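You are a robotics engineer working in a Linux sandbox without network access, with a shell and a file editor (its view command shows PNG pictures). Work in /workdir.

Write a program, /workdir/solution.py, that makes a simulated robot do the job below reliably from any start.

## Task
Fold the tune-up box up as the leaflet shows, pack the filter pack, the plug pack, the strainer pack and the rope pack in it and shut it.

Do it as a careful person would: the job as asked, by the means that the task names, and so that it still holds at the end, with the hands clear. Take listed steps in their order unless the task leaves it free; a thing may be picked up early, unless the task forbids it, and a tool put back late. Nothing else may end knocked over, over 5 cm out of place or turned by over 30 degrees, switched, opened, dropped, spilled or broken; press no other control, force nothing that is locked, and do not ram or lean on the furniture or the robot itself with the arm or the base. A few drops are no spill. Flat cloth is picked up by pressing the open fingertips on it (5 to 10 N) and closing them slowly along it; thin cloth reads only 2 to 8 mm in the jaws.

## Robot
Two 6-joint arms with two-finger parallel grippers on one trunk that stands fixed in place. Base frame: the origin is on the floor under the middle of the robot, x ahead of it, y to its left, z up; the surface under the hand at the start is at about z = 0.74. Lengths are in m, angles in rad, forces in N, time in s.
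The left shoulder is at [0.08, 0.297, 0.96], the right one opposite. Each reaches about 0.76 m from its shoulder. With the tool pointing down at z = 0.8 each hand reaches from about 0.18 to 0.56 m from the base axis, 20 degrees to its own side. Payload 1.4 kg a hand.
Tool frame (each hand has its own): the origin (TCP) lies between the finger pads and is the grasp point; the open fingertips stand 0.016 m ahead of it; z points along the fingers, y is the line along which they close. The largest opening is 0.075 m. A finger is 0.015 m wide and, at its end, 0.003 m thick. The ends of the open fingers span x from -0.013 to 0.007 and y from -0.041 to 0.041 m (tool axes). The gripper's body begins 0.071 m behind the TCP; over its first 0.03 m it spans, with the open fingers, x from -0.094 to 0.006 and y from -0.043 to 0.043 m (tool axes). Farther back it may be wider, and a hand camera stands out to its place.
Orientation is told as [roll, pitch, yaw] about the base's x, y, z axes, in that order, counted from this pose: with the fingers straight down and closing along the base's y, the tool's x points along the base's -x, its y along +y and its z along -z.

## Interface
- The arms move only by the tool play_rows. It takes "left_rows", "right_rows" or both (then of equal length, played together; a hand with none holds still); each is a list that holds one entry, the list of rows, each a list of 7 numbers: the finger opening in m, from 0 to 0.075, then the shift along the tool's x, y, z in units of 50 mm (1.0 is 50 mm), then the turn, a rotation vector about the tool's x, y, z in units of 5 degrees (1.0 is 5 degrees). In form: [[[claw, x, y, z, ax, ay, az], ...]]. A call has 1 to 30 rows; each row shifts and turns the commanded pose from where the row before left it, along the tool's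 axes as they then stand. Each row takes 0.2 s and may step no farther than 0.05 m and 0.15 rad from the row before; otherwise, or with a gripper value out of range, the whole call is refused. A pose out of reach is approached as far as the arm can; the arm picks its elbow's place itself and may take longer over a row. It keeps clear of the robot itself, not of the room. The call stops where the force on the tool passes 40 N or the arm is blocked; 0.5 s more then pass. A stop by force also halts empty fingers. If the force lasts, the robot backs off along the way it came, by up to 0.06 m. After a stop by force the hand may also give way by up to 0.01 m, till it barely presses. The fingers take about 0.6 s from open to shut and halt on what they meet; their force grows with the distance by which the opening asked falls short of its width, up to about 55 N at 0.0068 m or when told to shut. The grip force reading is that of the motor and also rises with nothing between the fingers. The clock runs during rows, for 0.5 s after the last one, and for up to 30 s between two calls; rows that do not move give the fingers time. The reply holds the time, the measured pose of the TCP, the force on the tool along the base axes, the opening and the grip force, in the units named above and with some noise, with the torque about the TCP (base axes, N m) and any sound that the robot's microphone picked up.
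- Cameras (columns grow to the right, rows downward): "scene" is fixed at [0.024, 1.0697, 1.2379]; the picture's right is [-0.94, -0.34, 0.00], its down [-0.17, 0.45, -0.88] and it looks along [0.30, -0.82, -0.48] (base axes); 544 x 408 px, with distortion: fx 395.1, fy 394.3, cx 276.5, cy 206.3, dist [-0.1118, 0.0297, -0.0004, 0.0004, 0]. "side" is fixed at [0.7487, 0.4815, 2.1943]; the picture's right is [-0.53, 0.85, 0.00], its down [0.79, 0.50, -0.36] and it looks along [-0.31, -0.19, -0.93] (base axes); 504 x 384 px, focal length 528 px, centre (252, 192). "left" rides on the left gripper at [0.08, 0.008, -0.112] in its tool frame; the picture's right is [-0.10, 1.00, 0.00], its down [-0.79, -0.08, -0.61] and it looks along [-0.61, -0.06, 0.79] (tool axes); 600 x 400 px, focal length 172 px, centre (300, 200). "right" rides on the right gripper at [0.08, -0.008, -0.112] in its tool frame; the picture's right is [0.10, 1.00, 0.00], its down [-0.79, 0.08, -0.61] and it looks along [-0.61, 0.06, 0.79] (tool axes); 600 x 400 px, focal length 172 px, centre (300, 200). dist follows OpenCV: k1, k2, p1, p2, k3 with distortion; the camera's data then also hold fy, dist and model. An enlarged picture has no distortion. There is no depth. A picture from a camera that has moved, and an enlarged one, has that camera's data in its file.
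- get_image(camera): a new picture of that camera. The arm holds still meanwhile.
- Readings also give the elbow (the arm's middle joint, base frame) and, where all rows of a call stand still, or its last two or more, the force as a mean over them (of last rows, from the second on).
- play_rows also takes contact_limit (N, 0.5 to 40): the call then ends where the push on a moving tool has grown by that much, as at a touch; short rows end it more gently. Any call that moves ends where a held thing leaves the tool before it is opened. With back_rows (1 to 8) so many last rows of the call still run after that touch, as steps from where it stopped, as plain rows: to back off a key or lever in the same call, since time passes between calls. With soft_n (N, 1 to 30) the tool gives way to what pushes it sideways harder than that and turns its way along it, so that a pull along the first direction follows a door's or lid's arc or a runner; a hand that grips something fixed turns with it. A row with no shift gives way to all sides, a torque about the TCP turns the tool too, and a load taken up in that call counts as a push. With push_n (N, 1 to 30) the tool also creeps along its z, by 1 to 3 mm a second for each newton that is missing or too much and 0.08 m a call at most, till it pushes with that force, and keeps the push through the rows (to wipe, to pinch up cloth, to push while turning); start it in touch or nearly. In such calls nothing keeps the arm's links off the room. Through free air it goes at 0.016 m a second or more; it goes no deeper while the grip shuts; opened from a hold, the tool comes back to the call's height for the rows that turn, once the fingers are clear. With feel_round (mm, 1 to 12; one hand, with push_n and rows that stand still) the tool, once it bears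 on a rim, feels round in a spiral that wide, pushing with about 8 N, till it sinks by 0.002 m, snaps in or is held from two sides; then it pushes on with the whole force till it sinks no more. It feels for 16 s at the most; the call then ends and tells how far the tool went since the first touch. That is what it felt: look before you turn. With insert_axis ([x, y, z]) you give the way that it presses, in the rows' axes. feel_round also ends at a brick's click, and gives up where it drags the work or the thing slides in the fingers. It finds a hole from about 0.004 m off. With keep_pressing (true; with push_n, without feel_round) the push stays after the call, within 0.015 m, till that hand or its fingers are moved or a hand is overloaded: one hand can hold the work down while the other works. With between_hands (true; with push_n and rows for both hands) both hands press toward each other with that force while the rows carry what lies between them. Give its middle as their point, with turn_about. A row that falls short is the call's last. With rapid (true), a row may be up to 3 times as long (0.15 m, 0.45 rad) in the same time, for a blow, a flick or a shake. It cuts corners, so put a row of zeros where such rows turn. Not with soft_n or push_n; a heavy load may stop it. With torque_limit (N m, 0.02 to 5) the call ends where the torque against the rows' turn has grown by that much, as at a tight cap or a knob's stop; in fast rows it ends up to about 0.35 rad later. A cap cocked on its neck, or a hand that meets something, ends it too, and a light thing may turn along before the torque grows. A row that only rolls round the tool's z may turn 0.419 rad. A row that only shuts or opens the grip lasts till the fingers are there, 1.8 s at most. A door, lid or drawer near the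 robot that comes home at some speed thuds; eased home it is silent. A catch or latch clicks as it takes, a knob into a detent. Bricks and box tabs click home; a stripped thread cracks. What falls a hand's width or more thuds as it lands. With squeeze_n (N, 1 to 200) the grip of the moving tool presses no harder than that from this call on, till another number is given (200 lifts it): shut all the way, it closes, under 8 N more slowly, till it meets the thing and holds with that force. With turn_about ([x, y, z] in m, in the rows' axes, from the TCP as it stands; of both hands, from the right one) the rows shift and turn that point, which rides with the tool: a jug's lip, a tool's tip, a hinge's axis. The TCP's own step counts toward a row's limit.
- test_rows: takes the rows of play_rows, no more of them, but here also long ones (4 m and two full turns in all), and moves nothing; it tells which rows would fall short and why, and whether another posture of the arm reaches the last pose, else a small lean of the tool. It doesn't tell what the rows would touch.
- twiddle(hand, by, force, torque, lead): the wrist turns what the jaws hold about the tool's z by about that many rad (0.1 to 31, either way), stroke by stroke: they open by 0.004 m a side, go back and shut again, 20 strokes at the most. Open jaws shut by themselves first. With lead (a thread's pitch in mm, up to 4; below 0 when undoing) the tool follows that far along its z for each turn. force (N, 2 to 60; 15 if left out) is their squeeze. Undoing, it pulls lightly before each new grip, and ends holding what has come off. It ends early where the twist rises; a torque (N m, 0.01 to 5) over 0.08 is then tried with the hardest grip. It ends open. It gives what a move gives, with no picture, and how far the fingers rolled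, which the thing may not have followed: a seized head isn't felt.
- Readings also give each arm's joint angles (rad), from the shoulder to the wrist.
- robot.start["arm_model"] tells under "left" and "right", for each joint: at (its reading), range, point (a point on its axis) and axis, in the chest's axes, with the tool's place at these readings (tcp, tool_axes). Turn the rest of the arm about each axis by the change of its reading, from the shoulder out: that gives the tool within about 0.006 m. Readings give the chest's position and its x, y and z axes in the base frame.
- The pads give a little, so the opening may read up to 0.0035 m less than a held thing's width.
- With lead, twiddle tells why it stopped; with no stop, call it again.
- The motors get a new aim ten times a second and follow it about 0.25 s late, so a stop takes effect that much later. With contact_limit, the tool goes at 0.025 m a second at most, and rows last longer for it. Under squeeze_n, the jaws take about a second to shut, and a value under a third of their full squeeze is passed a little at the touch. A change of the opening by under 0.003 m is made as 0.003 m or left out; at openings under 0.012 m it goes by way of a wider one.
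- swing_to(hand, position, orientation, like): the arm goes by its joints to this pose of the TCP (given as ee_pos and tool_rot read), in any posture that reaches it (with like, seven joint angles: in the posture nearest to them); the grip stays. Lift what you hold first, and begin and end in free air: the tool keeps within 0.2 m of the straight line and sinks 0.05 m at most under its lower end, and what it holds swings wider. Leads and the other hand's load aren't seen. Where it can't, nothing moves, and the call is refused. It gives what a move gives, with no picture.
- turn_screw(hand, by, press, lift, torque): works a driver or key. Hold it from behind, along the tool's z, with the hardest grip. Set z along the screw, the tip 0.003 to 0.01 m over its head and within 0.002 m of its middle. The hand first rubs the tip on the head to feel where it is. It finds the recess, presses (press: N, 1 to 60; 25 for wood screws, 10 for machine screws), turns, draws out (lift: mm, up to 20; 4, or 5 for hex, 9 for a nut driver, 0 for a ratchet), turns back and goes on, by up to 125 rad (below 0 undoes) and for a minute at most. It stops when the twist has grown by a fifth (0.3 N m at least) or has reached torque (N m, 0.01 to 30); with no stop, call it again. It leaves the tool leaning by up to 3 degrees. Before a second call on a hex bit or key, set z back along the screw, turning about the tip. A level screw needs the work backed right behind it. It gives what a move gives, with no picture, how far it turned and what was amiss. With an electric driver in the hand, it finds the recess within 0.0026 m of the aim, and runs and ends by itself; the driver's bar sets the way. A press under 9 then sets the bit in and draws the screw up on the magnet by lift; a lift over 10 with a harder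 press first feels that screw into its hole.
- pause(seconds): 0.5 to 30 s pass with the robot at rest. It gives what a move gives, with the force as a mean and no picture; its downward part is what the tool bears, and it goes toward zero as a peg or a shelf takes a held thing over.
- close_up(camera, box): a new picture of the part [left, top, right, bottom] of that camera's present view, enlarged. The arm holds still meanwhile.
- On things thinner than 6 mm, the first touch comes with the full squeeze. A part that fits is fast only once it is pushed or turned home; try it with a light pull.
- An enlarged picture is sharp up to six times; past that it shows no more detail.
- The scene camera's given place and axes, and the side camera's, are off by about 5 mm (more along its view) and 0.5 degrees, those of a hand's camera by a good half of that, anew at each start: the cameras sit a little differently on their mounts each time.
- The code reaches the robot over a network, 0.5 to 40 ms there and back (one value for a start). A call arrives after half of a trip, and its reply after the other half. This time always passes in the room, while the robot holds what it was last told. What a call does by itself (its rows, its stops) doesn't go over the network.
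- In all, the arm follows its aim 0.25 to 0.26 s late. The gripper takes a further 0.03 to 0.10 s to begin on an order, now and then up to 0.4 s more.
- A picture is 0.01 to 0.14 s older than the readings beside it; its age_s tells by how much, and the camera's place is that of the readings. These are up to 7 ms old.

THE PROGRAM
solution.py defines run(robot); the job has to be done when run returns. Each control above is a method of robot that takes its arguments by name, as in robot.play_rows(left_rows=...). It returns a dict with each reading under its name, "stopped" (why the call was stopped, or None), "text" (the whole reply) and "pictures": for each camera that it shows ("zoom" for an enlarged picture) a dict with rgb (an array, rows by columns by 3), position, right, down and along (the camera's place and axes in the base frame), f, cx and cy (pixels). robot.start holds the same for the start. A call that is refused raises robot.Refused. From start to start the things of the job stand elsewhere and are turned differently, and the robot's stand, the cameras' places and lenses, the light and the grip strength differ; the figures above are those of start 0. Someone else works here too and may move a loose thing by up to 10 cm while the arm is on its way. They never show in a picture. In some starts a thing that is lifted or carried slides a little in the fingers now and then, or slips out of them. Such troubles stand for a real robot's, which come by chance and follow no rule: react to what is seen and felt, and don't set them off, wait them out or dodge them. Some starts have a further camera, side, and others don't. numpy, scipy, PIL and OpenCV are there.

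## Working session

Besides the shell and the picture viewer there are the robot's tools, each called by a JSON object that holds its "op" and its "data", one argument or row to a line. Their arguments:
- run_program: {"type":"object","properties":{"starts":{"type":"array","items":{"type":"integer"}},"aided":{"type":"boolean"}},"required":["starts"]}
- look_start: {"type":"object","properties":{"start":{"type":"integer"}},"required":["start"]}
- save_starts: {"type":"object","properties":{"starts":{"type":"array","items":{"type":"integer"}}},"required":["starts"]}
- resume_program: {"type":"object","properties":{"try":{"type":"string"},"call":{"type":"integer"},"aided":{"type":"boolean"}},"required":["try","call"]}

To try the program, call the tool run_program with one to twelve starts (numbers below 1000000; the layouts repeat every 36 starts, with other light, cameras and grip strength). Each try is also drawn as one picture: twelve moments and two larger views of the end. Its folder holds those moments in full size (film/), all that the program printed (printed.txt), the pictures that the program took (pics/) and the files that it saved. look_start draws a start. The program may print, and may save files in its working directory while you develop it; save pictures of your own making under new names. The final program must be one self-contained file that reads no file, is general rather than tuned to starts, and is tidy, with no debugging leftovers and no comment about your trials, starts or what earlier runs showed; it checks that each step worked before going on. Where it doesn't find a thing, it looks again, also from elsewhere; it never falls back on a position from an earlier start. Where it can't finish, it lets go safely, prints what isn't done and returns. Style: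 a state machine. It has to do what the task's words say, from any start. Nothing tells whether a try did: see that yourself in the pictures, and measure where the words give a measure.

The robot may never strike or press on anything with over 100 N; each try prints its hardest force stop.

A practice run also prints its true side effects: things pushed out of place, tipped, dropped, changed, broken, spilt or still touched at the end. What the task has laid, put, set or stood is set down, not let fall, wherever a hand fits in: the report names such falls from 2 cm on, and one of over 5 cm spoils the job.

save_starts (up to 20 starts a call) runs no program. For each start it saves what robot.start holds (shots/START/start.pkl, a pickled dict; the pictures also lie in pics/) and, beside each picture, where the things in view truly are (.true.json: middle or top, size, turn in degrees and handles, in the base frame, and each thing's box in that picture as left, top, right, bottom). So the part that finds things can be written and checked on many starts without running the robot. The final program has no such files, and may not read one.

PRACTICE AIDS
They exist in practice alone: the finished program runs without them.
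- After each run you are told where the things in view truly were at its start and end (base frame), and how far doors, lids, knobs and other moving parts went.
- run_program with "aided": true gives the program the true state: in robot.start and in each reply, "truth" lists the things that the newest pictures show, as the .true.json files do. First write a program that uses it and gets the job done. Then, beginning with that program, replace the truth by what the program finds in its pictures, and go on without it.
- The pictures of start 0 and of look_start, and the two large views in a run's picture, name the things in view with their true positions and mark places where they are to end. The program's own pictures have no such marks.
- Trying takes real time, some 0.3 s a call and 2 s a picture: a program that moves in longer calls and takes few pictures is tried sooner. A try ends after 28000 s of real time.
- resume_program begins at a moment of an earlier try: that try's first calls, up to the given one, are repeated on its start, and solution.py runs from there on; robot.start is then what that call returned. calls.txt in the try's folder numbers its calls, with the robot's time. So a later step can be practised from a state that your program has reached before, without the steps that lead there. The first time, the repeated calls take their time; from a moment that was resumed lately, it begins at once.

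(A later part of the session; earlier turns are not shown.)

```bash
cd /workdir; cat src/d_see.py src/e_rig.py
```

```text
from c_box import *


# ---------------------------------------------------------------- seeing

COLOURS = {"rope": (200, 245, 0.33), "plug": (39, 62, 0.52), "filter": (85, 165, 0.33), "strainer": (-15, 14, 0.45),
           "wall": (22, 55, 0.55)}                                  # range of hue, least saturation
TABLE_TINT = np.exp([0.11, 0.0, -0.10])
FOUND = 0.6                     # the share of its contour that has to be seen in place for the box to count as found


def colour_gains(view):
    """Factors that take out a camera's colour cast, judged by the dark table ahead of the robot."""
    pixels = view.project(cuboid(range(360, 700, 10), range(-420, 500, 10), (TABLE_Z,)))[:, None]
    pixels = pixels[view.holds(pixels[:, 0]) & (sample(view.hidden, pixels)[:, 0] < 0.1)]
    if len(pixels) < 50:
        return np.ones(3)
    colours = sample(cv2.GaussianBlur(view.rgb.astype(np.float32), (0, 0), 1.5), pixels)[:, 0] + 2
    colours = colours[colours[:, 0] <= np.median(colours[:, 0])]
    return TABLE_TINT / np.median(colours / colours[:, 1:2], axis=0)


def card_likeness(rgb):
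    """0 to 1 for each pixel: how much its colour is that of brown card, whatever the shade."""
    c = cv2.GaussianBlur(rgb.astype(np.float32), (0, 0), 0.7) + 2
    warmth = np.log(c[..., 0] / c[..., 2])
    tint = np.log(c[..., 0] / c[..., 1]) - 0.42 * warmth
    return (np.clip((warmth - 0.25) / 0.2, 0, 1) * np.clip((1.25 - warmth) / 0.15, 0, 1)
            * np.clip((0.18 - abs(tint)) / 0.06, 0, 1) * np.clip((c[..., 0] - 25) / 20, 0, 1))


def sample(image, pixels):
    p = np.asarray(pixels, np.float32)
    return cv2.remap(image, p[..., 0], p[..., 1], cv2.INTER_LINEAR, borderMode=cv2.BORDER_REPLICATE)


def silhouette(view, parts):
    """Mask of the convex pieces (base frame) in a picture."""
    mask = np.zeros(view.size[::-1], np.uint8)
    for part in parts:
        depth = apply(inv(view.pose), part)[:, 2] - 25
        ahead, behind = depth > 0, depth <= 0
        if not ahead.any():
            continue
        s = (depth[ahead, None] / (depth[ahead, None] - depth[None, behind]))[..., None]
        cuts = (part[ahead, None] * (1 - s) + part[None, behind] * s).reshape(-1, 3)
        pixels = np.clip(view.project(np.vstack([part[ahead], cuts])), -2e4, 2e4)
        cv2.fillConvexPoly(mask, cv2.convexHull(np.round(pixels).astype(np.int32)), 1)
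    return mask


def colour_mask(view, name):
    """The pixels that have the colour of a pack, the white of the leaflet or the orange of the wall."""
    hue, strength, light = view.hsv
    if name == "leaflet":
        mask = (strength < 0.2) & (light > 0.55)
    else:
        low, high, least = COLOURS[name]
        mask = ((hue - low) % 360 < high - low) & (strength > least) & (light > 0.08)
    return (mask & (view.robot == 0)).astype(np.uint8)


def blobs(mask, joined, least):
    """The convex outlines of a mask's patches, the largest first; patches nearer than some pixels count as one."""
    labels, _ = ndimage.label(cv2.dilate(mask, np.ones((joined, joined), np.uint8)))
    areas = np.bincount((labels * mask).ravel())[1:]
    return [cv2.convexHull(np.argwhere((labels == i + 1) & (mask > 0))[:, ::-1].astype(np.int32))[:, 0].astype(float)
            for i in np.argsort(-areas)[:40] if areas[i] >= least]


def fit_cuboid(view, outline, half, pose_of, guesses, hidden):
    """Fits a cuboid, whose pose is a function of some numbers, to a convex outline that may be cut short.

    Returns the pose, the misfit in mm and the share of the outline that was in plain view."""
    ways = np.array([(cosd(a), sind(a)) for a in range(0, 360, 10)])
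    extent = outline @ ways.T
    beyond = outline[extent.argmax(0)] + 2.5 * ways
    covered = cv2.dilate(hidden.astype(np.float32), np.ones((5, 5), np.uint8))
    plain = view.holds(beyond) & (sample(covered, beyond[:, None])[:, 0] == 0)

    def misfit(p):
        F = pose_of(p)
        over = (view.project(apply(F, CORNERS * half)) @ ways.T).max(0) - extent.max(0) - 0.5
        scale = max(apply(inv(view.pose), F[:3, 3])[2], 50.0) / view.f[0]
        return scale * np.where(plain, over, np.minimum(over, 0.03 * over))

    result = min((optimize.least_squares(misfit, p, loss="soft_l1", f_scale=2.0, max_nfev=30) for p in guesses),
                 key=lambda r: r.cost)
    return pose_of(result.x), math.sqrt(np.sum(result.fun ** 2) / max(plain.sum(), 1)), plain.mean()


def table_edge(views, inward, offsets, alongs):
    """The innermost line (inward normal, offset) on the table's level along which the colour jumps; None if there is none."""
    turns = np.arange(-3, 3.1, 0.75)
    jump, seen = np.zeros((2, len(turns), len(offsets)))
    for view in views:
        shades = np.log(cv2.GaussianBlur(view.rgb.astype(np.float32), (0, 0), 0.7) + 10)
        for i, normal in enumerate(rot(Z, turn) @ inward for turn in turns):
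            points = offsets[:, None, None] * normal + alongs[None, :, None] * np.cross(Z, normal) + TABLE_Z * Z
            inner, outer = (view.project(points + side * normal) for side in (4, -4))
            clear = np.all([view.holds(p, 3) & (sample(view.hidden + view.box, p) < 0.1) for p in (inner, outer)], axis=0)
            clear &= np.linalg.norm(inner - outer, axis=2) > 2.5
            change = np.abs(sample(shades, outer) - sample(shades, inner)).max(2)
            jump[i] += np.sum(clear * np.clip((change - 0.05) / 0.12, 0, 1), axis=1)
            seen[i] += clear.sum(1)
    scores = ndimage.gaussian_filter1d(jump / (seen + 6), 1.0, axis=1)
    strong = np.flatnonzero(scores.max(0) > 0.5)
    if not strong.size:
        return None
    scores[:, offsets < offsets[strong[-1]] - 14] = 0
    i, j = np.unravel_index(scores.argmax(), scores.shape)
    return rot(Z, turns[i]) @ inward, offsets[j]


def build_edge_samples():
    """Points along the panels' outlines, with panel number, direction along and direction outward."""
    rows = []
    for i, (_, _, _, outline) in enumerate(PANELS.values()):
        after = np.roll(outline, -1, 0)
        turn = np.sign(np.sum(outline[:, 0] * after[:, 1] - outline[:, 1] * after[:, 0]))
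        for a, b in zip(outline, after):
            length = np.linalg.norm(b - a)
            count, t = int(length / 6), (b - a) / length
            rows += [[i, *(a + (k + 0.5) / count * (b - a)), CARD / 2, *t, 0, turn * t[1], -turn * t[0], 0]
                     for k in range(count)]
    rows = np.array(rows)
    return rows[:, 0].astype(int), rows[:, 1:4], rows[:, 4:7], rows[:, 7:]


EDGE_PANEL, EDGE_POINT, EDGE_ALONG, EDGE_OUT = build_edge_samples()


def panel_slabs(frames):
    return [apply(frames[name], np.vstack([np.c_[outline, np.full(len(outline), z)] for z in (0, CARD)]))
            for name, (_, _, _, outline) in PANELS.items()]


def edge_points(frames):
    stack = np.array([frames[name] for name in PANELS])[EDGE_PANEL]
    return np.einsum("nij,nj->ni", stack[:, :3, :3], EDGE_POINT) + stack[:, :3, 3]


def outline_in(view, frames):
    """The points of the box's outer contour: panel numbers, places, pixels and outward directions."""
    R, middle = np.array([frames[name][:3, :3] for name in PANELS])[EDGE_PANEL], edge_points(frames)
    along, out = np.einsum("nij,nj->ni", R, EDGE_ALONG), np.einsum("nij,nj->ni", R, EDGE_OUT)
    across = np.cross(middle - view.pose[:3, 3], along)
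    across *= np.sign(np.sum(across * out, 1))[:, None] / (np.linalg.norm(across, axis=1)[:, None] + 1e-9)
    points = middle + R[:, :, 2] * (CARD / 2 * np.sign(np.sum(across * R[:, :, 2], 1)))[:, None]
    pixels = view.project(points)
    tangent = view.project(points + along) - pixels
    normal = np.c_[tangent[:, 1], -tangent[:, 0]] / (np.linalg.norm(tangent, axis=1)[:, None] + 1e-9)
    normal *= np.sign(np.sum((view.project(points + across) - pixels) * normal, 1))[:, None]
    box = silhouette(view, panel_slabs(frames)).astype(np.float32)
    beyond = sample(box, pixels[:, None] + np.array([2.5, 4.0])[None, :, None] * normal[:, None]).max(1)
    keep = view.holds(pixels, 4) & (apply(inv(view.pose), points)[:, 2] > 40) & (beyond < 0.3)
    return EDGE_PANEL[keep], points[keep], pixels[keep], normal[keep]


def find_card_edges(view, pixels, normals, reach, hidden):
    """Offsets along the normals to where the card ends, and whether such an edge was found."""
    s = np.arange(-np.ceil(reach.max()) - 4, np.ceil(reach.max()) + 4.01, 0.5)
    line = pixels[:, None] + s[None, :, None] * normals[:, None]
    step = ndimage.correlate1d(sample(view.card, line), np.r_[np.ones(6), 0, -np.ones(6)] / 6, mode="nearest")
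    slope = -ndimage.gaussian_filter1d(sample(view.warm, line), 1.5, order=1)
    usable = (step > 0.45) & (abs(s) <= reach[:, None]) & (sample(hidden, line) < 0.1) & view.holds(line, 2)
    score = np.where(usable, slope, 0) * np.exp(-0.5 * (s / reach[:, None]) ** 2)
    i, n = np.clip(score.argmax(1), 1, len(s) - 2), np.arange(len(pixels))
    a, b, c = slope[n, i - 1], slope[n, i], slope[n, i + 1]
    return s[i] + 0.5 * np.clip(0.5 * (a - c) / (a - 2 * b + c - 1e-9), -1, 1), score[n, i] > 0.6


def edge_pairs(view, frames, depths):
    """Pairs of points just inside and just outside the box's contour."""
    R = np.array([frames[name][:3, :3] for name in PANELS])[EDGE_PANEL]
    middle, out = edge_points(frames), np.einsum("nij,nj->ni", R, EDGE_OUT)
    middle, out = np.tile(middle[::2], (len(depths), 1)), np.vstack([depth * out[::2] for depth in depths])
    box, beyond = silhouette(view, panel_slabs(frames)).astype(np.float32), view.project(middle + out)
    keep = (sample(box, beyond[:, None])[:, 0] < 0.1) & view.holds(beyond)
    return (middle - out)[keep], (middle + out)[keep]


def best_shift(sightings, pivot, spans, steps):
    """The move (x, y, yaw) on the table that puts most of a thing's colour inside its contour and least outside.

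    A sighting is a view, the colour's likeness in it, and the pairs of points inside and outside the contour."""
    xs, ys, yaws = (step * np.arange(-math.ceil(span / step), math.ceil(span / step) + 1) for span, step in zip(spans, steps))
    shifts = cuboid(xs, ys, (0,))
    scores = np.zeros((len(yaws), len(shifts)))
    for view, likeness, pairs in sightings:
        for row, yaw in zip(scores, yaws if len(pairs[0]) else ()):
            pixels = [view.project(apply(turn_about(pivot, Z, yaw), points) + shifts[:, None]) for points in pairs]
            clear = np.all([view.holds(p) & (sample(view.hidden, p) < 0.1) for p in pixels], axis=0)
            row += np.sum(clear * (sample(likeness, pixels[0]) - sample(likeness, pixels[1]) - 0.3), axis=1)
    scores -= 0.05 * (np.linalg.norm(shifts, axis=1) + 3 * np.abs(yaws)[:, None]) * min(1.0, 100 / spans[0])
    i, j = np.unravel_index(scores.argmax(), scores.shape)
    return np.array([*shifts[j, :2], yaws[i]]), scores.max()


def locate(sightings_at, place, span, turn):
    """Searches round a place (x, y, yaw), first coarsely, then finely; returns the best place and its score."""
    for spans, steps, depths in (((span, span, turn), (12, 12, 5), (9, 20)), ((9, 9, 4), (3, 3, 1.3), (4, 8))):
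        move, score = best_shift(sightings_at(place, depths), np.array([*place[:2], TABLE_Z]), spans, steps)
        place = place + move
    return place, score


def flutes(view, F, ear):
    """How strongly the pattern of the card's flutes shows where an ear's upper edge would be."""
    su, sv = np.sign(PANELS[ear][3][0])
    v = np.arange(88.0, 143.0)
    u = np.interp(v, (124, 143.2), (148, 138))
    lines = [np.c_[su * (u + du), sv * v, np.full(len(v), z)] for z in np.linspace(-1, 4, 5) for du in (-1.5, 0, 1.5)]
    pixels = view.project(apply(F, np.array(lines)))
    shade = np.log(sample(view.rgb[..., 0].astype(np.float32), pixels) + 10)
    ripple = np.clip(shade - ndimage.uniform_filter1d(shade, 8, axis=1), -0.3, 0.3)
    ripple *= (sample(view.hidden, pixels) < 0.1) * view.holds(pixels)
    return np.abs(np.mean(ripple * np.exp(2j * np.pi * v / FLUTE), 1)).max()


def agreement(view, frames, panel=""):
    """How well the box's silhouette covers card, in square millimetres; an ear also counts by its cut edge."""
    scale = np.linalg.norm(frames["floor"][:3, 3] - view.pose[:3, 3]) / view.f[0]
    score = scale ** 2 * np.sum(silhouette(view, panel_slabs(frames)) * (view.card - 0.5) * (1 - view.hidden))
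    return score + (1e4 * flutes(view, frames[panel], panel) if panel.endswith(" ear") else 0.0)


def is_plain(view, pixels, normals, middle):
    """Whether the contour can be told there: the card is lit, and what lies behind it is the table near by."""
    lit = sample(view.rgb[..., 0].astype(np.float32), (pixels - 3 * normals)[:, None])[:, 0] > 45
    near = np.linalg.norm(view.on_level(pixels, TABLE_Z) - middle, axis=1) < 480
    return lit & near & (view.rays(pixels)[:, 2] < 0)


class Estimate:
    """Kalman filter over the errors of arms and cameras, the box's place and its crease angles."""

    SLACK = np.array([1.6] * 3 + [0.3] * 3)

    def __init__(self):
        spreads = {"place": [1.0, 1.0, 0.2], "creases": [0.2] * len(CREASES)}
        for hand in HANDS:
            spreads[hand, "arm"] = [3.0] * 6 + [12.0] * 3 + [2.0] * 15 + [3.0] * 3
            spreads[hand, "mount"] = [3.5] * 3 + [0.35] * 3
            spreads[hand, "slack"] = list(self.SLACK)
        for camera in ("scene", "side"):
            spreads[camera] = [8.0, 8.0, 12.0] + [0.7] * 3
        ends = np.cumsum([len(s) for s in spreads.values()])
        self.part = {key: np.arange(end - len(s), end) for (key, s), end in zip(spreads.items(), ends)}
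        self.P = np.diag(np.concatenate(list(spreads.values())) ** 2)
        self.x = np.zeros(ends[-1])
        self.last_joints = {}
        self.lying_on = "floor"

    def loosen(self, index, spread, value=None):
        """Forgets what was known about some of the state."""
        self.P[index, :] = self.P[:, index] = 0
        self.P[index, index] = np.square(spread)
        if value is not None:
            self.x[index] = value

    def blur(self, index, spread):
        """Adds to the uncertainty of some of the state."""
        self.P[index, index] += np.square(spread)

    def crease_index(self, name):
        return self.part["creases"][CREASES.index(name)]

    def box(self, x=None):
        return planar(*(self.x if x is None else x)[self.part["place"]], TABLE_Z)

    def move_box(self, T):
        self.x[self.part["place"]] = *T[:2, 3], heading(T[:, 0])

    def angles(self, x=None):
        return dict(zip(CREASES, (self.x if x is None else x)[self.part["creases"]]))

    def frames(self, x=None, changes=None):
        """Where the panels of the flat blank now are, or would be with other angles or lying on another panel."""
        state = {"lying on": self.lying_on, **self.angles(x), **(changes or {})}
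        frames = panel_frames(state)
        root = self.box(x) @ inv(frames[state["lying on"]])
        return {name: root @ F for name, F in frames.items()}

    @staticmethod
    def nudge(d):
        return frame(from_rotvec(d[3:]), d[:3])

    def tool_at(self, hand, q, x=None):
        x = self.x if x is None else x
        return true_pose(hand, q, x[self.part[hand, "arm"]]) @ self.nudge(x[self.part[hand, "slack"]])

    def tool(self, hand, read, x=None):
        """Where the TCP truly is when it reads as given."""
        return self.tool_at(hand, posture(hand, read)[0], x)

    def reading(self, hand, true):
        """What the TCP has to read to be truly at a pose."""
        read = true
        for _ in range(4):
            read = read @ inv(self.tool(hand, read)) @ true
        return read

    def camera(self, view, x=None):
        x = self.x if x is None else x
        if view.name not in HANDS:
            return view.given @ self.nudge(x[self.part[view.name]])
        mount = camera_mount(view.name)
        return self.tool(view.name, view.given @ inv(mount), x) @ mount @ self.nudge(x[self.part[view.name, "mount"]])

    def arm_moved(self, hand, read):
        """The play in the joints is the less known the farther the arm has gone since its last picture."""
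        q = posture(hand, read)[0]
        kept = math.exp(-np.abs(q - self.last_joints.get(hand, q)).max() / 20)
        index = self.part[hand, "slack"]
        self.x[index] *= kept
        self.P[index, :] *= kept
        self.P[:, index] *= kept
        self.P[index, index] += (1 - kept ** 2) * self.SLACK ** 2
        self.last_joints[hand] = q

    def _jacobian(self, view, x, panels, points, normals):
        """How far each contour point moves along its normal, per unit of each state variable."""
        pose, eps = self.camera(view, x), 0.01
        J = np.zeros((len(points), len(x)))
        pixels = view.project(points, pose)
        keys = [(view.name, k) for k in ("arm", "mount", "slack")] if view.name in HANDS else [view.name]
        for j in np.concatenate([self.part[k] for k in keys]):
            moved = self.camera(view, x + eps * (np.arange(len(x)) == j))
            J[:, j] = np.sum((view.project(points, moved) - pixels) * normals, 1) / eps
        back = np.array([inv(F) for F in self.frames(x).values()])
        for j in np.concatenate([self.part["place"], self.part["creases"]]):
            change = (np.array(list(self.frames(x + eps * (np.arange(len(x)) == j)).values())) @ back)[panels]
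            moved = np.einsum("nij,nj->ni", change[:, :3, :3], points) + change[:, :3, 3]
            J[:, j] = np.sum((view.project(moved, pose) - pixels) * normals, 1) / eps
        return J

    def _solve(self, x, J, offsets, weights):
        """One Kalman update, linearised at x."""
        information = np.linalg.inv(self.P) + J.T @ (J * weights[:, None])
        P = np.linalg.inv(information)
        return self.x + P @ (J.T @ (weights * (offsets + J @ (x - self.x)))), P

    def search(self, views, span, turn):
        """Looks for the box round its last place; returns the state with the place found."""
        x, index = self.x.copy(), self.part["place"]

        def sightings_at(place, depths):
            x[index] = place
            return [(view, view.card, edge_pairs(view, self.frames(x), depths)) for view in views]

        x[index] = locate(sightings_at, x[index], span, turn)[0]
        return x

    def scan(self, views, x, crease):
        """Tries a crease at all angles, and enters the one that agrees best with the pictures."""
        index = [self.crease_index(name) for name in ((crease, "inner") if crease == "ridge" else (crease,))]
        angles = np.arange(0, 111, 3.0)
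        scores = []
        for angle in angles:
            x[index] = angle / len(index)
            scores.append(sum(agreement(view, self.frames(x), crease) for view in views))
        x[index] = angles[np.argmax(scores)] / len(index)
        self.loosen(index, 5.0, x[index])

    def fit(self, views, x):
        """Takes in the box's contour from pictures, starting from a guess of the state.

        Returns the share of the contour that was found in place."""
        P = self.P
        for widest in (18, 12, 8, 5, 3, 2.5):
            J, offsets, found, reach, plain = [], [], [], [], []
            for view in views:
                view.pose = self.camera(view, x)
                panels, points, pixels, normals = outline_in(view, self.frames(x))
                clear = sample(view.hidden, pixels[:, None])[:, 0] < 0.1 if len(pixels) else np.zeros(0, bool)
                if clear.sum() < 5:
                    continue
                J.append(self._jacobian(view, x, panels[clear], points[clear], normals[clear]))
                reach.append(np.clip(3 * np.sqrt(np.sum(J[-1] @ self.P * J[-1], 1)), 2.5, widest))
                edges = find_card_edges(view, pixels[clear], normals[clear], reach[-1], view.hidden)
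                offsets.append(edges[0])
                found.append(edges[1])
                plain.append(edges[1] | is_plain(view, pixels[clear], normals[clear], self.box(x)[:3, 3]))
            if not J:
                return 0.0
            J, offsets, found, reach, plain = (np.concatenate(a) for a in (J, offsets, found, reach, plain))
            start, rest = x, offsets
            for scale in (1.0, 0.5, 0.25, 0.15):
                weights = found / (1 + (rest / np.maximum(scale * reach, 0.7)) ** 2) ** 2
                x, P = self._solve(start, J, offsets, weights)
                rest = offsets - J @ (x - start)
        share = np.sum(found & (abs(rest) < 1.2)) / max(plain.sum(), 30)
        if share >= FOUND:
            self.x, self.P = x, P
        for view in views:
            view.pose = self.camera(view)
        return share

    def fit_fingertips(self, view, gap):
        """Ties a hand camera to its fingers, from a close picture of the open fingertips over card."""
        hand = view.name
        index = self.part[hand, "mount"]
        tips = np.array([(6.3, s * (gap / 2 + 1.3), 15.3) for s in (-1, 1)])

        def predict(d):
            return view.project(tips, camera_mount(hand) @ self.nudge(d)).ravel()

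        seen, scale = [], view.f[0] / 172
        for u, v in predict(self.x[index]).reshape(2, 2):
            left, top = int(u - 14 * scale), int(v - 14 * scale)
            if left < 0 or top < 0:
                return False
            red = cv2.GaussianBlur(view.rgb[top:int(v + 14 * scale), left:int(u + 14 * scale), 0], (0, 0), 1.0)
            labels, _ = ndimage.label(red < 0.5 * (np.percentile(red, 3) + np.percentile(red, 65)))
            bottom = labels[-1][labels[-1] > 0]
            if not bottom.size:
                return False
            rows, columns = np.nonzero(labels == np.bincount(bottom).argmax())
            near = rows <= rows.min() + 0.8 * scale
            if rows.min() == 0 or np.ptp(columns[near]) > 5 * scale:
                return False
            seen += [left + columns[near].mean(), top + rows.min() - 0.5]
        J = np.zeros((4, len(self.x)))
        base = predict(self.x[index])
        J[:, index] = np.column_stack([(predict(self.x[index] + 0.01 * e) - base) / 0.01 for e in np.eye(6)])
        self.x, self.P = self._solve(self.x, J, np.array(seen) - base, np.full(4, 1 / (0.25 * scale) ** 2))
        return True
from d_see import *


# ---------------------------------------------------------------- hands and eyes together

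TRUNK = {"plate": (shift(42, 0, 829), np.array([122.0, 445.0, 29.0])),
         "above the plate": (shift(0, 0, 893), np.array([172.0, 410.0, 50.0]))}


def other(hand):
    return HANDS[hand == "left"]


class Rig:
    """Moves the hands in true coordinates and keeps the estimate up to date."""

    def __init__(self, robot):
        self.hands = Hands(robot)
        self.estimate = Estimate()
        self.things = {}                # name -> (pose, half size) of what stands on the table
        self.packed = {}                # the same for what lies in the box, relative to the box
        self.gains = {}

    def where(self, hand):
        return self.estimate.tool(hand, self.hands.pose(hand))

    def aimed(self, hand):
        return self.estimate.tool(hand, self.hands.told[hand])

    def pushing(self, hand, T, force, point):
        """The aim at which the soft joints, held back at a pose, make a point of the tool exert a force."""
        q = posture(hand, self.estimate.reading(hand, T))[0]
        return self.estimate.tool_at(hand, q + joint_give(hand, q, point) @ force)

    def move(self, paths, **options):
        readings = {h: [self.estimate.reading(h, T) for T in path] for h, path in paths.items()}
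        if any(posture(h, T)[1] < 1 for h, path in readings.items() for T in path):
            raise Trouble("a pose is out of the arm's reach")
        stopped = self.hands.move(readings, **options)
        if stopped and "left the tool" not in stopped and "contact_limit" not in options:
            raise Trouble("the arm was stopped: " + stopped)
        return stopped

    def go(self, hand, *poses, grip=None, **options):
        return self.move({hand: poses}, grips=None if grip is None else {hand: grip}, **options)

    def rebase(self, hand):
        """Takes the pose of a free hand as its command, which pushing lets drift."""
        self.hands.told[hand] = self.hands.pose(hand)

    def home_in(self, hand, T, within=1.2, **options):
        """Brings a free hand to a pose, making up for what the soft joints fall short."""
        self.go(hand, T, **{"speed": 80.0, "settle": 1, **options})
        for _ in range(3):
            if np.linalg.norm(apply(self.where(hand), TIP * Z) - apply(T, TIP * Z)) < within:
                break
            self.rebase(hand)
            self.go(hand, T, settle=1)

    def swing(self, hand, T):
        return self.hands.swing(hand, self.estimate.reading(hand, T))

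    def robot_parts(self, without_camera_of=None):
        plate, half = TRUNK["plate"]
        parts = [apply(plate, CORNERS * half), rod((0, 0, 300), (0, 0, 840), 75)]
        for hand in HANDS:
            T = self.where(hand)
            parts.append(rod(arm_base(hand) - 110 * Z, arm_base(hand), 55))
            own = gripper_parts(hand, self.hands.gap(hand))
            parts += [apply(T, p) for p in (own[:-2] if hand == without_camera_of else own)] + arm_parts(hand, T)
        return parts

    def prepare(self, camera, picture):
        view = View(camera, picture)
        if camera in HANDS:
            self.estimate.arm_moved(camera, view.given @ inv(camera_mount(camera)))
        view.pose = self.estimate.camera(view)
        grow = 2 * int(np.clip(view.f[0] / 130, 5, 14)) + 1
        view.robot = cv2.dilate(silhouette(view, self.robot_parts(camera)), np.ones((grow, grow), np.uint8))
        things = silhouette(view, [apply(F, CORNERS * (half + 5)) for F, half in self.things.values()])
        view.hidden = (view.robot | things).astype(np.float32)
        view.box = cv2.dilate(silhouette(view, panel_slabs(self.estimate.frames())), np.ones((grow, grow), np.uint8))
        if camera not in self.gains:
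            self.gains[camera] = colour_gains(view)
        view.rgb = np.clip(view.rgb * self.gains[camera], 0, 255).astype(np.uint8)
        smooth = cv2.GaussianBlur(view.rgb.astype(np.float32) / 255, (0, 0), 0.6)
        view.hsv = cv2.cvtColor(smooth, cv2.COLOR_RGB2HSV).transpose(2, 0, 1)
        view.card = card_likeness(view.rgb)
        view.warm = view.rgb[..., 0].astype(np.float32) - view.rgb[..., 2]
        return view

    def view(self, camera, around=None):
        """A new picture; enlarged to hold the given points, if any."""
        if around is None:
            return self.prepare(camera, self.hands.picture(camera))
        whole = View(camera, self.hands.robot.start["pictures"][camera])
        pose = self.estimate.camera(whole) if camera not in HANDS else self.where(camera) @ camera_mount(camera)
        pixels = whole.project(around, pose)
        low = np.clip(pixels.min(0), 0, np.array(whole.size) - 40)
        high = np.clip(pixels.max(0), low + 39, whole.size)
        return self.prepare(camera, self.hands.picture(camera, [*low, *high]))
```

```bash
cd /workdir; cat src/f_plan.py src/f_zeyes.py
```

```text
from e_rig import *


# ---------------------------------------------------------------- keeping clear

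FIXED_BALLS = np.array([(60, 300, 978, 60), (60, -300, 978, 60)] + [(-47, 0, z, 27) for z in range(950, 1400, 40)], float)


def panel_block(name, F):
    outline = PANELS[name][3]
    low, high = outline.min(0), outline.max(0)
    return F @ shift(*(low + high) / 2, CARD / 2), np.array([*(high - low) / 2, CARD / 2])


class Blocks:
    """Named cuboids, each a frame at its middle with half its size."""

    def __init__(self, blocks):
        self.blocks, self.names = blocks, list(blocks)
        self.back = np.array([inv(F) for F, _ in blocks.values()])
        self.half = np.array([half for _, half in blocks.values()])

    def gaps(self, balls):
        """The least distance of each cuboid from the balls."""
        local = balls[:, :3] @ self.back[:, :3, :3].transpose(0, 2, 1) + self.back[:, None, :3, 3]
        out = np.abs(local) - self.half[:, None]
        away = np.linalg.norm(np.maximum(out, 0), axis=2) + np.minimum(out.max(2), 0)
        return (away - balls[:, 3]).min(1)

    def between(self, a, b):
        """The corners of the cuboids that may stand between two points, by name."""
        sides = [np.sign(p) * (np.abs(p) > self.half) for p in (self.back[:, :3] @ (*point, 1) for point in (a, b))]
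        return {name: apply(F, CORNERS * half) for (name, (F, half)), both in zip(self.blocks.items(), sides[0] * sides[1])
                if both.max() < 1}


TRUNK_BLOCKS = Blocks(TRUNK)


def ball_gap(a, b):
    return (distance.cdist(a[:, :3], b[:, :3]) - a[:, 3:] - b[:, 3]).min()


def coarse_balls(hand, T, gap):
    return np.vstack([arm_balls(T, posture(hand, T)[2]), finger_balls(T, gap)[::5]])


def leaning(tilt, toward, camera):
    """Tool orientation that leans from the vertical toward one heading, with the camera toward another."""
    return rot(rot(Z, toward) @ Y, tilt) @ aim(-Z, rot(Z, camera) @ X)


def leanings(tilts):
    return [(tilt, leaning(tilt, toward, camera)) for tilt in tilts for camera in range(0, 360, 30)
            for toward in (range(0, 360, 45) if tilt else (0,))]


class Room(Rig):
    """Knows what stands where, and finds ways for the arms."""

    def __init__(self, robot):
        super().__init__(robot)
        self.random = np.random.default_rng(0)
        self.fussiness = 0.0

    def blocks(self, angles=None):
        frames = self.estimate.frames(changes=angles)
        packed = {name: (frames["floor"] @ F, half) for name, (F, half) in self.packed.items()}
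        return Blocks({**{name: panel_block(name, F) for name, F in frames.items()}, **self.things, **packed})

    def joint_room(self, hand, T):
        """How far a true pose is from the arm's limits and from the robot's own body."""
        _, margin, joints = posture(hand, self.estimate.reading(hand, T))
        balls = arm_balls(T, joints)
        return min(margin, TRUNK_BLOCKS.gaps(balls).min(), ball_gap(balls, FIXED_BALLS))

    def room(self, hand, T, gap, blocks, touched=()):
        """The least distance from the things in the room; the fingers may touch those named."""
        body, fingers = arm_balls(T, posture(hand, T)[2]), finger_balls(T, gap)
        free = [name not in touched for name in blocks.names]
        gaps = [blocks.gaps(body).min(), blocks.gaps(fingers)[free].min(initial=99.0),
                (body[:, 2] - body[:, 3]).min() - TABLE_Z]
        if "table" not in touched:
            gaps.append((fingers[:, 2] - fingers[:, 3]).min() - TABLE_Z)
        return min(gaps)

    def ease(self, hand, poses, gap, touched, blocks, enough=15.0):
        """How comfortably a hand passes through poses; below zero it can't."""
        least = enough
        for T, around in zip(poses, blocks if isinstance(blocks, list) else itertools.repeat(blocks)):
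            if posture(hand, T)[1] < -3:
                return -99.0
            least = min(least, self.joint_room(hand, T) - 5 - self.fussiness, self.room(hand, T, gap, around, touched))
            if least < 0:
                return -99.0
        return least

    def best(self, rated, what):
        score, choice = max(rated, key=lambda option: option[0], default=(-99.0, None))
        self.note(f"#best {what}: {score:.1f}")
        if score < -50:
            raise NoRoom("no room to " + what)
        return choice

    def _way_checker(self, hand, ends, gap, load):
        blocks = self.blocks()
        partner = np.vstack([coarse_balls(other(hand), self.where(other(hand)), self.hands.gap(other(hand))),
                             FIXED_BALLS])

        def rooms(q):
            T = self.estimate.tool_at(hand, q)
            _, margin, joints = posture(hand, true_pose(hand, q))
            balls = np.vstack([arm_balls(T, joints), finger_balls(T, gap)[::5]])
            free = self.room(hand, T, gap, blocks)
            if load is not None:
                carried = np.c_[apply(T, load[:, :3]), load[:, 3]]
                free = min(free, blocks.gaps(carried).min(), (carried[:, 2] - carried[:, 3]).min() - TABLE_Z)
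                balls = np.vstack([balls, carried])
            return np.array([margin, TRUNK_BLOCKS.gaps(balls).min(), ball_gap(balls, partner), free])

        wanted = np.array([6.0, 10.0, 22.0, 25.0])
        at_ends = [(q, rooms(q) - 0.5) for q in ends]

        def is_free(q):
            needed = np.min([wanted] + [r + 0.8 * max(0.0, np.abs(q - end).max() - 2) for end, r in at_ends], axis=0)
            return bool(np.all(rooms(q) >= needed))
        return is_free

    def _find_way(self, start, goal, is_free):
        """Joint waypoints from two random trees that grow toward each other."""
        def steps(a, b):
            return np.linspace(a, b, 2 + int(np.abs(b - a).max() / 2.5))[1:]

        def is_clear(a, b):
            return all(is_free(q) for q in self.random.permutation(steps(a, b)))

        def grow(tree, target):
            branch = min(tree, key=lambda nodes: np.linalg.norm(nodes[-1] - target))
            reached = list(itertools.takewhile(is_free, steps(branch[-1], target)))
            if not reached:
                return None
            tree += [branch + [q] for q in reached[::-1][::6]]
            return branch + [reached[-1]]

        if is_clear(start, goal):
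            return [start, goal]
        trees = [[start]], [[goal]]
        for i in range(600):
            spread = np.array([25, 25, 25, 25, 25, 40]) * self.random.uniform(0.2, 1.5)
            target = start + self.random.uniform() * (goal - start) + spread * self.random.normal(size=6)
            first = grow(trees[i % 2], np.clip(target, JOINT_LOW, JOINT_HIGH))
            second = first and grow(trees[1 - i % 2], first[-1])
            if second and np.allclose(first[-1], second[-1]):
                way = (first + second[-2::-1])[::1 - 2 * (i % 2)]
                for _ in range(25):
                    a, b = sorted(self.random.integers(len(way) - 1, size=2))
                    p, q = (way[k] + self.random.uniform() * (way[k + 1] - way[k]) for k in (a, b))
                    if a < b and is_clear(p, q):
                        way = way[:a + 1] + [p, q] + way[b + 1:]
                return way
        raise Trouble("no free way for the arm")

    def travel(self, hand, T, grip=None, load=None, speed=200.0):
        """Goes to a true pose round everything known; a load is given as balls in the tool frame."""
        self.rebase(hand)
        start = posture(hand, self.hands.told[hand])[0]
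        goal, margin, _ = posture(hand, self.estimate.reading(hand, T))
        if margin < 1:
            raise Trouble("a pose is out of the arm's reach")
        gap = max(self.hands.gap(hand), grip or 0.0)
        way = self._find_way(start, goal, self._way_checker(hand, (start, goal), gap, load))
        along = np.r_[0, np.cumsum([np.abs(b - a).max() + 1e-6 for a, b in zip(way, way[1:])])]
        marks = np.linspace(0, along[-1], 2 + int(along[-1] / 4.5))[1:]
        joints = np.column_stack([np.interp(marks, along, column) for column in np.transpose(way)])
        stopped = self.hands.go(hand, *[true_pose(hand, q) for q in joints], grip=grip, speed=speed, turn=40, settle=1)
        if stopped:
            raise Trouble("the arm was stopped on its way: " + stopped)

    def park(self, hand):
        """Takes a hand to its own side, out of the other one's way."""
        T = frame(TOOL_DOWN, (250, 390 * side_of(hand), 930))
        if apart(self.where(hand), T)[0] > 40:
            self.travel(hand, T)
from f_plan import *


# ---------------------------------------------------------------- finding things

PACK_SIZES = {"filter": (100, 52, 26), "plug": (88, 25, 25), "strainer": (70, 30, 28), "rope": (66, 50, 24)}
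PACK_GROUND = cuboid((130, 830), (-620, 520), (TABLE_Z, TABLE_Z + 30))
LEAFLET_FACE = frame(rot(Y, 30)) @ shift(0, 0, 153)                # seen from the middle of its lower edge
LEAFLET_HALF = np.array([1.0, 210.0, 150.0])

# Hand postures for learning the arm's errors: place from the point looked at (x, outward, z), yaw, pitch, roll.
LEARNING_POSES = ((-60, 0, 140, -20, 0, 0), (0, -50, 65, -40, 20, 0), (0, -50, 65, -40, 45, 0), (0, 0, 65, -90, 30, 0),
                  (-30, 0, 65, -40, 10, 35), (-30, 0, 65, -40, 10, -35), (-60, 60, 65, 30, 0, 0), (-100, 0, 65, -120, 0, 0))


def half_size(name):
    return np.array(PACK_SIZES[name]) / 2


def leaflet_pairs(place, depths):
    """Pairs of points just inside and just outside the leaflet's outline."""
    ring = np.array([(0, s, t, 0, 0, np.sign(t)) for s in np.linspace(-0.9, 0.9, 14) for t in (-1, 1)]
                    + [(0, s, t, 0, np.sign(s), 0) for s in (-1, 1) for t in np.linspace(-0.9, 0.9, 10)])
    F = planar(*place, TABLE_Z) @ LEAFLET_FACE
    return [apply(F, np.vstack([ring[:, :3] * LEAFLET_HALF + side * depth * ring[:, 3:] for depth in depths]))
            for side in (-1, 1)]


def pack_patches(view, name):
    """Patches of a pack's colour that could lie on the table, as (outline, place, millimetres per pixel)."""
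    patches, wall = [], colour_mask(view, "wall")
    for outline in blobs(colour_mask(view, name) & silhouette(view, [PACK_GROUND]), 7, 8):
        middle = view.on_level(outline.mean(0), TABLE_Z + 14)
        grain = np.linalg.norm(middle - view.pose[:3, 3]) / view.f[0]
        (left, top), (right, bottom) = (np.maximum(outline.mean(0) + s * 45 / grain, 0).astype(int) for s in (-1, 1))
        on_table = np.all(middle >= PACK_GROUND.min(0)) and np.all(middle <= PACK_GROUND.max(0))
        if on_table and wall[top:bottom + 1, left:right + 1].mean() < 0.4:
            patches.append((outline, middle, grain))
    return patches[:3]


class Eyes(Room):
    """Finds the box, the packs, the leaflet and the table's edges, and keeps track of them."""

    def __init__(self, robot):
        super().__init__(robot)
        self.unsure = set()             # creases whose angles have to be found anew
        self.calm = True                # whether the box has been left alone since it was last seen
        self.edges = []

    def inland(self, point):
        """How far a point lies within the table's near edge and right end."""
        return min(normal @ point[:3] - offset for normal, offset in self.edges)

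    def find_table_edges(self, views):
        self.edges = [table_edge(views, X, np.arange(100.0, 400.0, 2), np.arange(-430.0, 600.0, 10)),
                      table_edge(views, Y, np.arange(-700.0, -400.0, 2), np.arange(-700.0, -360.0, 8))]

    def find_leaflet(self, views):
        whites = [colour_mask(view, "leaflet").astype(np.float32) for view in views]
        place, score = locate(lambda at, depths: [(view, white, leaflet_pairs(at, depths)) for view, white in zip(views, whites)],
                              np.array([660.0, 170.0, 0.0]), 300, 25)
        self.note(f"leaflet {ints(place)} {score:.0f}")
        if score < 10:
            raise Trouble("the leaflet is not to be seen")
        self.things["leaflet"] = (planar(*place, TABLE_Z) @ LEAFLET_FACE @ shift(20, 0, 0), LEAFLET_HALF + (24, 10, 5))

    # -- the packs

    def put(self, name, pose):
        """Enters a pack as lying in the box or elsewhere."""
        self.forget(name)
        inside = inv(self.estimate.frames()["floor"]) @ pose
        u, v, _ = apply(inside, CORNERS * half_size(name)).T
        if self.estimate.angles()["front"] > 60 and np.abs(u).max() < 100 and np.abs(v).max() < 92:
            self.packed[name] = inside, half_size(name)
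        else:
            self.things[name] = pose, half_size(name)

    def pose_of(self, name):
        """Where a pack was last seen or put; None if that isn't known."""
        if name in self.packed:
            return self.estimate.frames()["floor"] @ self.packed[name][0]
        return self.things[name][0] if name in self.things else None

    def forget(self, name):
        self.things.pop(name, None)
        self.packed.pop(name, None)

    def sight(self, view, name, doubt):
        """Enters a pack if a picture shows it well enough, lying on the table or on card."""
        half, blocks, found = half_size(name), self.blocks(), []
        level = TABLE_Z + half[2] + 1.5
        for outline, middle, grain in pack_patches(view, name):
            covers = [corners for cover, corners in blocks.between(middle, view.pose[:3, 3]).items() if cover != name]
            pose, misfit, plain = fit_cuboid(view, outline, half, lambda p: planar(*p, level),
                                             [np.array([*middle[:2], yaw]) for yaw in (0, 60, 120)],
                                             view.robot | silhouette(view, covers))
            self.note(f"#sight {view.name[0]} {name} {ints(pose[:2, 3])},{heading(pose[:, 0]):.0f} m{misfit:.1f} p{plain:.2f} g{grain:.1f}")
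            if plain > 0.45 and misfit < 2.5 + 0.8 * grain and (misfit + grain) / plain ** 2 < doubt:
                found.append((misfit / plain, pose))
        if found:
            pose = min(found, key=lambda option: option[0])[1]
            before = self.pose_of(name)
            self.put(name, pose @ planar(0, 0, 180 * (before is not None and pose[:3, 0] @ before[:3, 0] < 0)))
        return bool(found)

    def spot_packs(self, camera, names, doubt=9.0):
        """Looks for packs with one camera, closely where need be; returns the names of those it didn't find."""
        view = self.view(camera)
        return [name for name in names if not self.sight(view, name, min(doubt, 4.0))
                and not any(self.sight(self.view(camera, middle + CORNERS * (85, 85, 20)), name, doubt)
                            for _, middle, _ in pack_patches(view, name))]

    def see_pack(self, hand, name, expected):
        """Makes sure that the pack below a hand still lies about where it was."""
        if self.spot_packs(hand, [name], 7.0) or sum(apart(expected, self.pose_of(name))) > 30:
            raise Trouble(f"the {name} pack is not where it was")

    def see_held(self, hand, name, grasp):
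        """The grasp (the tool in the pack's frame) as it is now, since the pack may have slid in the fingers."""
        view, tool = self.view(hand), self.where(hand)
        held = tool @ inv(grasp)
        area = silhouette(view, [apply(held, CORNERS * (half_size(name) + (35, 6, 30)))])
        outlines = blobs(colour_mask(view, name) & area, 31, 100)
        if not outlines:
            raise Trouble(f"the {name} pack is not in the fingers")
        pose, misfit, plain = fit_cuboid(view, outlines[0], half_size(name), lambda p: held @ frame(rot(Y, p[3]), p[:3]),
                                         [np.zeros(4)], view.robot)
        self.note(f"#held {name} {ints((inv(held) @ pose)[:3, 3])} {ints(rotvec((inv(held) @ pose)[:3, :3]))} {misfit:.1f} {plain:.2f}")
        return inv(pose) @ tool if misfit < 2.5 and plain > 0.3 else grasp

    def find_packs(self, names):
        """Looks for packs with the fixed camera and then, as long as one is missing, from several places."""
        missing = self.spot_packs("scene", names)
        for hand, x, y in (("right", 330, -330), ("right", 400, -80), ("left", 400, 120), ("right", 480, -300),
                           ("right", 240, -150), ("left", 330, 330)):
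            T = frame(rot(Z, heading((x, y, 0) - arm_base(hand))) @ TOOL_DOWN, (x, y, TABLE_Z + 170))
            if missing and self.ease(hand, [T], OPEN, (), self.blocks()) >= 0:
                self.park(other(hand))
                self.travel(hand, T, grip=OPEN)
                missing = self.spot_packs(hand, missing)
        for name in missing:
            self.forget(name)
        if missing:
            raise Trouble("no sight of the pack: " + ", ".join(missing))

    # -- the box

    def assume(self, angles, spread=3.0):
        for crease, angle in angles.items():
            self.estimate.loosen(self.estimate.crease_index(crease), spread, angle)

    def disturbed(self, *creases, drift=4.0):
        """Notes that the box may have slid, and that some creases have new angles."""
        self.unsure.update(creases)
        self.calm = False
        self.estimate.blur(self.estimate.part["place"], [drift, drift, 0.35 * drift])
        for crease, angle in self.estimate.angles().items():
            self.estimate.blur(self.estimate.crease_index(crease), 2.0 if angle > 3 else 0.2)

    def overview(self, margin=30.0):
        """The fixed camera's picture, enlarged round the box."""
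        corners = np.vstack(panel_slabs(self.estimate.frames()))
        return self.view("scene", (corners[None] + margin * CORNERS[:, None]).reshape(-1, 3))

    def fit_box(self, views, span, turn):
        """Searches for the box and takes in what the pictures show of it; returns whether it was found."""
        estimate, place = self.estimate, self.estimate.part["place"]
        before = estimate.x.copy(), estimate.P.copy()
        x = estimate.search(views, span, turn)
        estimate.blur(place, np.abs(x - estimate.x)[place] + (1.5, 1.5, 0.5))
        for crease in sorted(self.unsure, key=CREASES.index):
            estimate.scan(views, x, crease)
        share = estimate.fit(views, x)
        self.note(f"#fit {'+'.join(v.name[0] for v in views)} {span} {share:.2f} d={ints((estimate.x - before[0])[place])}")
        if share < FOUND:
            estimate.x, estimate.P = before
            return False
        self.unsure, self.calm = set(), True
        return True

    def refind_box(self, views):
        """Searches widely; the box may also have rocked over its back crease."""
        estimate = self.estimate
        for _ in range(2):
            if self.fit_box(views, 130, 30):
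                return
            if estimate.angles()["back"] > 10:
                estimate.lying_on = "floor" if estimate.lying_on == "back" else "back"
                self.disturbed("back")
        raise Trouble("the box is not to be made out")

    def look(self, hand):
        """Brings the estimate up to date from where a hand is."""
        expected, calm = self.estimate.frames()["floor"], self.calm
        views = [self.view(hand)] + ([] if calm else [self.overview()])
        if not self.fit_box(views, 24, 8):
            self.refind_box(views[:1] + [self.overview(130)])
            if calm and sum(apart(expected, self.estimate.frames()["floor"])) > 30:
                raise Trouble("the box is not where it was")

    def find_box(self):
        """Finds the flat blank anywhere on the table."""
        estimate, place = self.estimate, self.estimate.part["place"]
        scene = self.view("scene")
        estimate.loosen(place, (20, 20, 3), (430, 180, 0))
        estimate.x = estimate.search([scene], 260, 50)
        found = [self.fit_box([scene], 12, 5)] + [self.fit_box([self.view(hand)], 70, 10) for hand in HANDS]
        if sum(found) < 2:
            raise Trouble("the blank is not to be seen")

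    # -- learning the errors of arms and cameras

    def learn_arm(self, hand):
        """Looks at the box from many postures; returns the pictures."""
        s, views = side_of(hand), []
        middle = self.estimate.box()[:3, 3]
        middle = arm_base(hand) + (middle - arm_base(hand)) * min(1.0, 450 / np.linalg.norm((middle - arm_base(hand))[:2]))
        self.park(other(hand))
        for x, y, z, yaw, pitch, roll in LEARNING_POSES:
            R = rot(Z, s * yaw) @ rot(Y, -pitch) @ rot(X, s * roll) @ TOOL_DOWN
            poses = (frame(R, (middle[0] + x - back, middle[1] + s * y, TABLE_Z + z + up)) for up in (0, 30, 60) for back in (0, 50))
            T = next((T for T in poses if self.ease(hand, [T], OPEN, (), self.blocks(), 30) >= 10), None)
            if T is not None:
                self.travel(hand, T, grip=OPEN)
                views.append(self.view(hand))
                self.fit_box(views[-1:], 24, 8)
        return views

    def learn_fingertips(self, hand):
        """Takes a close picture of the open fingertips against flat card; returns whether that worked."""
        frames, blocks, rated = self.estimate.frames(), self.blocks(), []
        for u, v, yaw, pitch in itertools.product((-40, 0, 40), (-150, -100, -50, 0, 50, 200), range(-90, 91, 30), (0, 20)):
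            T = frame(rot(Z, yaw) @ rot(Y, -pitch) @ TOOL_DOWN, apply(self.estimate.box(), (u, v, 52)))
            camera = (T @ camera_mount(hand))[:3, 3]
            rays = apply(T, [(6, side * 52, TIP + 8) for side in (-1, 1)]) - camera
            behind = apply(inv(frames["floor"]), camera + rays * (TABLE_Z - camera[2]) / rays[:, 2:])
            if np.all(np.abs(behind[:, 0]) < 80) and np.all(behind[:, 1] > -180) and np.all(behind[:, 1] < 290):
                rated.append((self.ease(hand, [T], OPEN, (), blocks) - 0.02 * abs(yaw) - 0.02 * abs(v) - 0.1 * pitch, T))
        for _, T in sorted((option for option in rated if option[0] > -50), key=lambda option: -option[0])[:3]:
            self.park(other(hand))
            self.travel(hand, T, grip=OPEN)
            self.look(hand)
            close = self.view(hand, apply(self.where(hand), cuboid((-12, 25), (-60, 60), (TIP,))))
            if self.estimate.fit_fingertips(close, self.hands.gap(hand)):
                self.look(hand)
                return True
        return False
```

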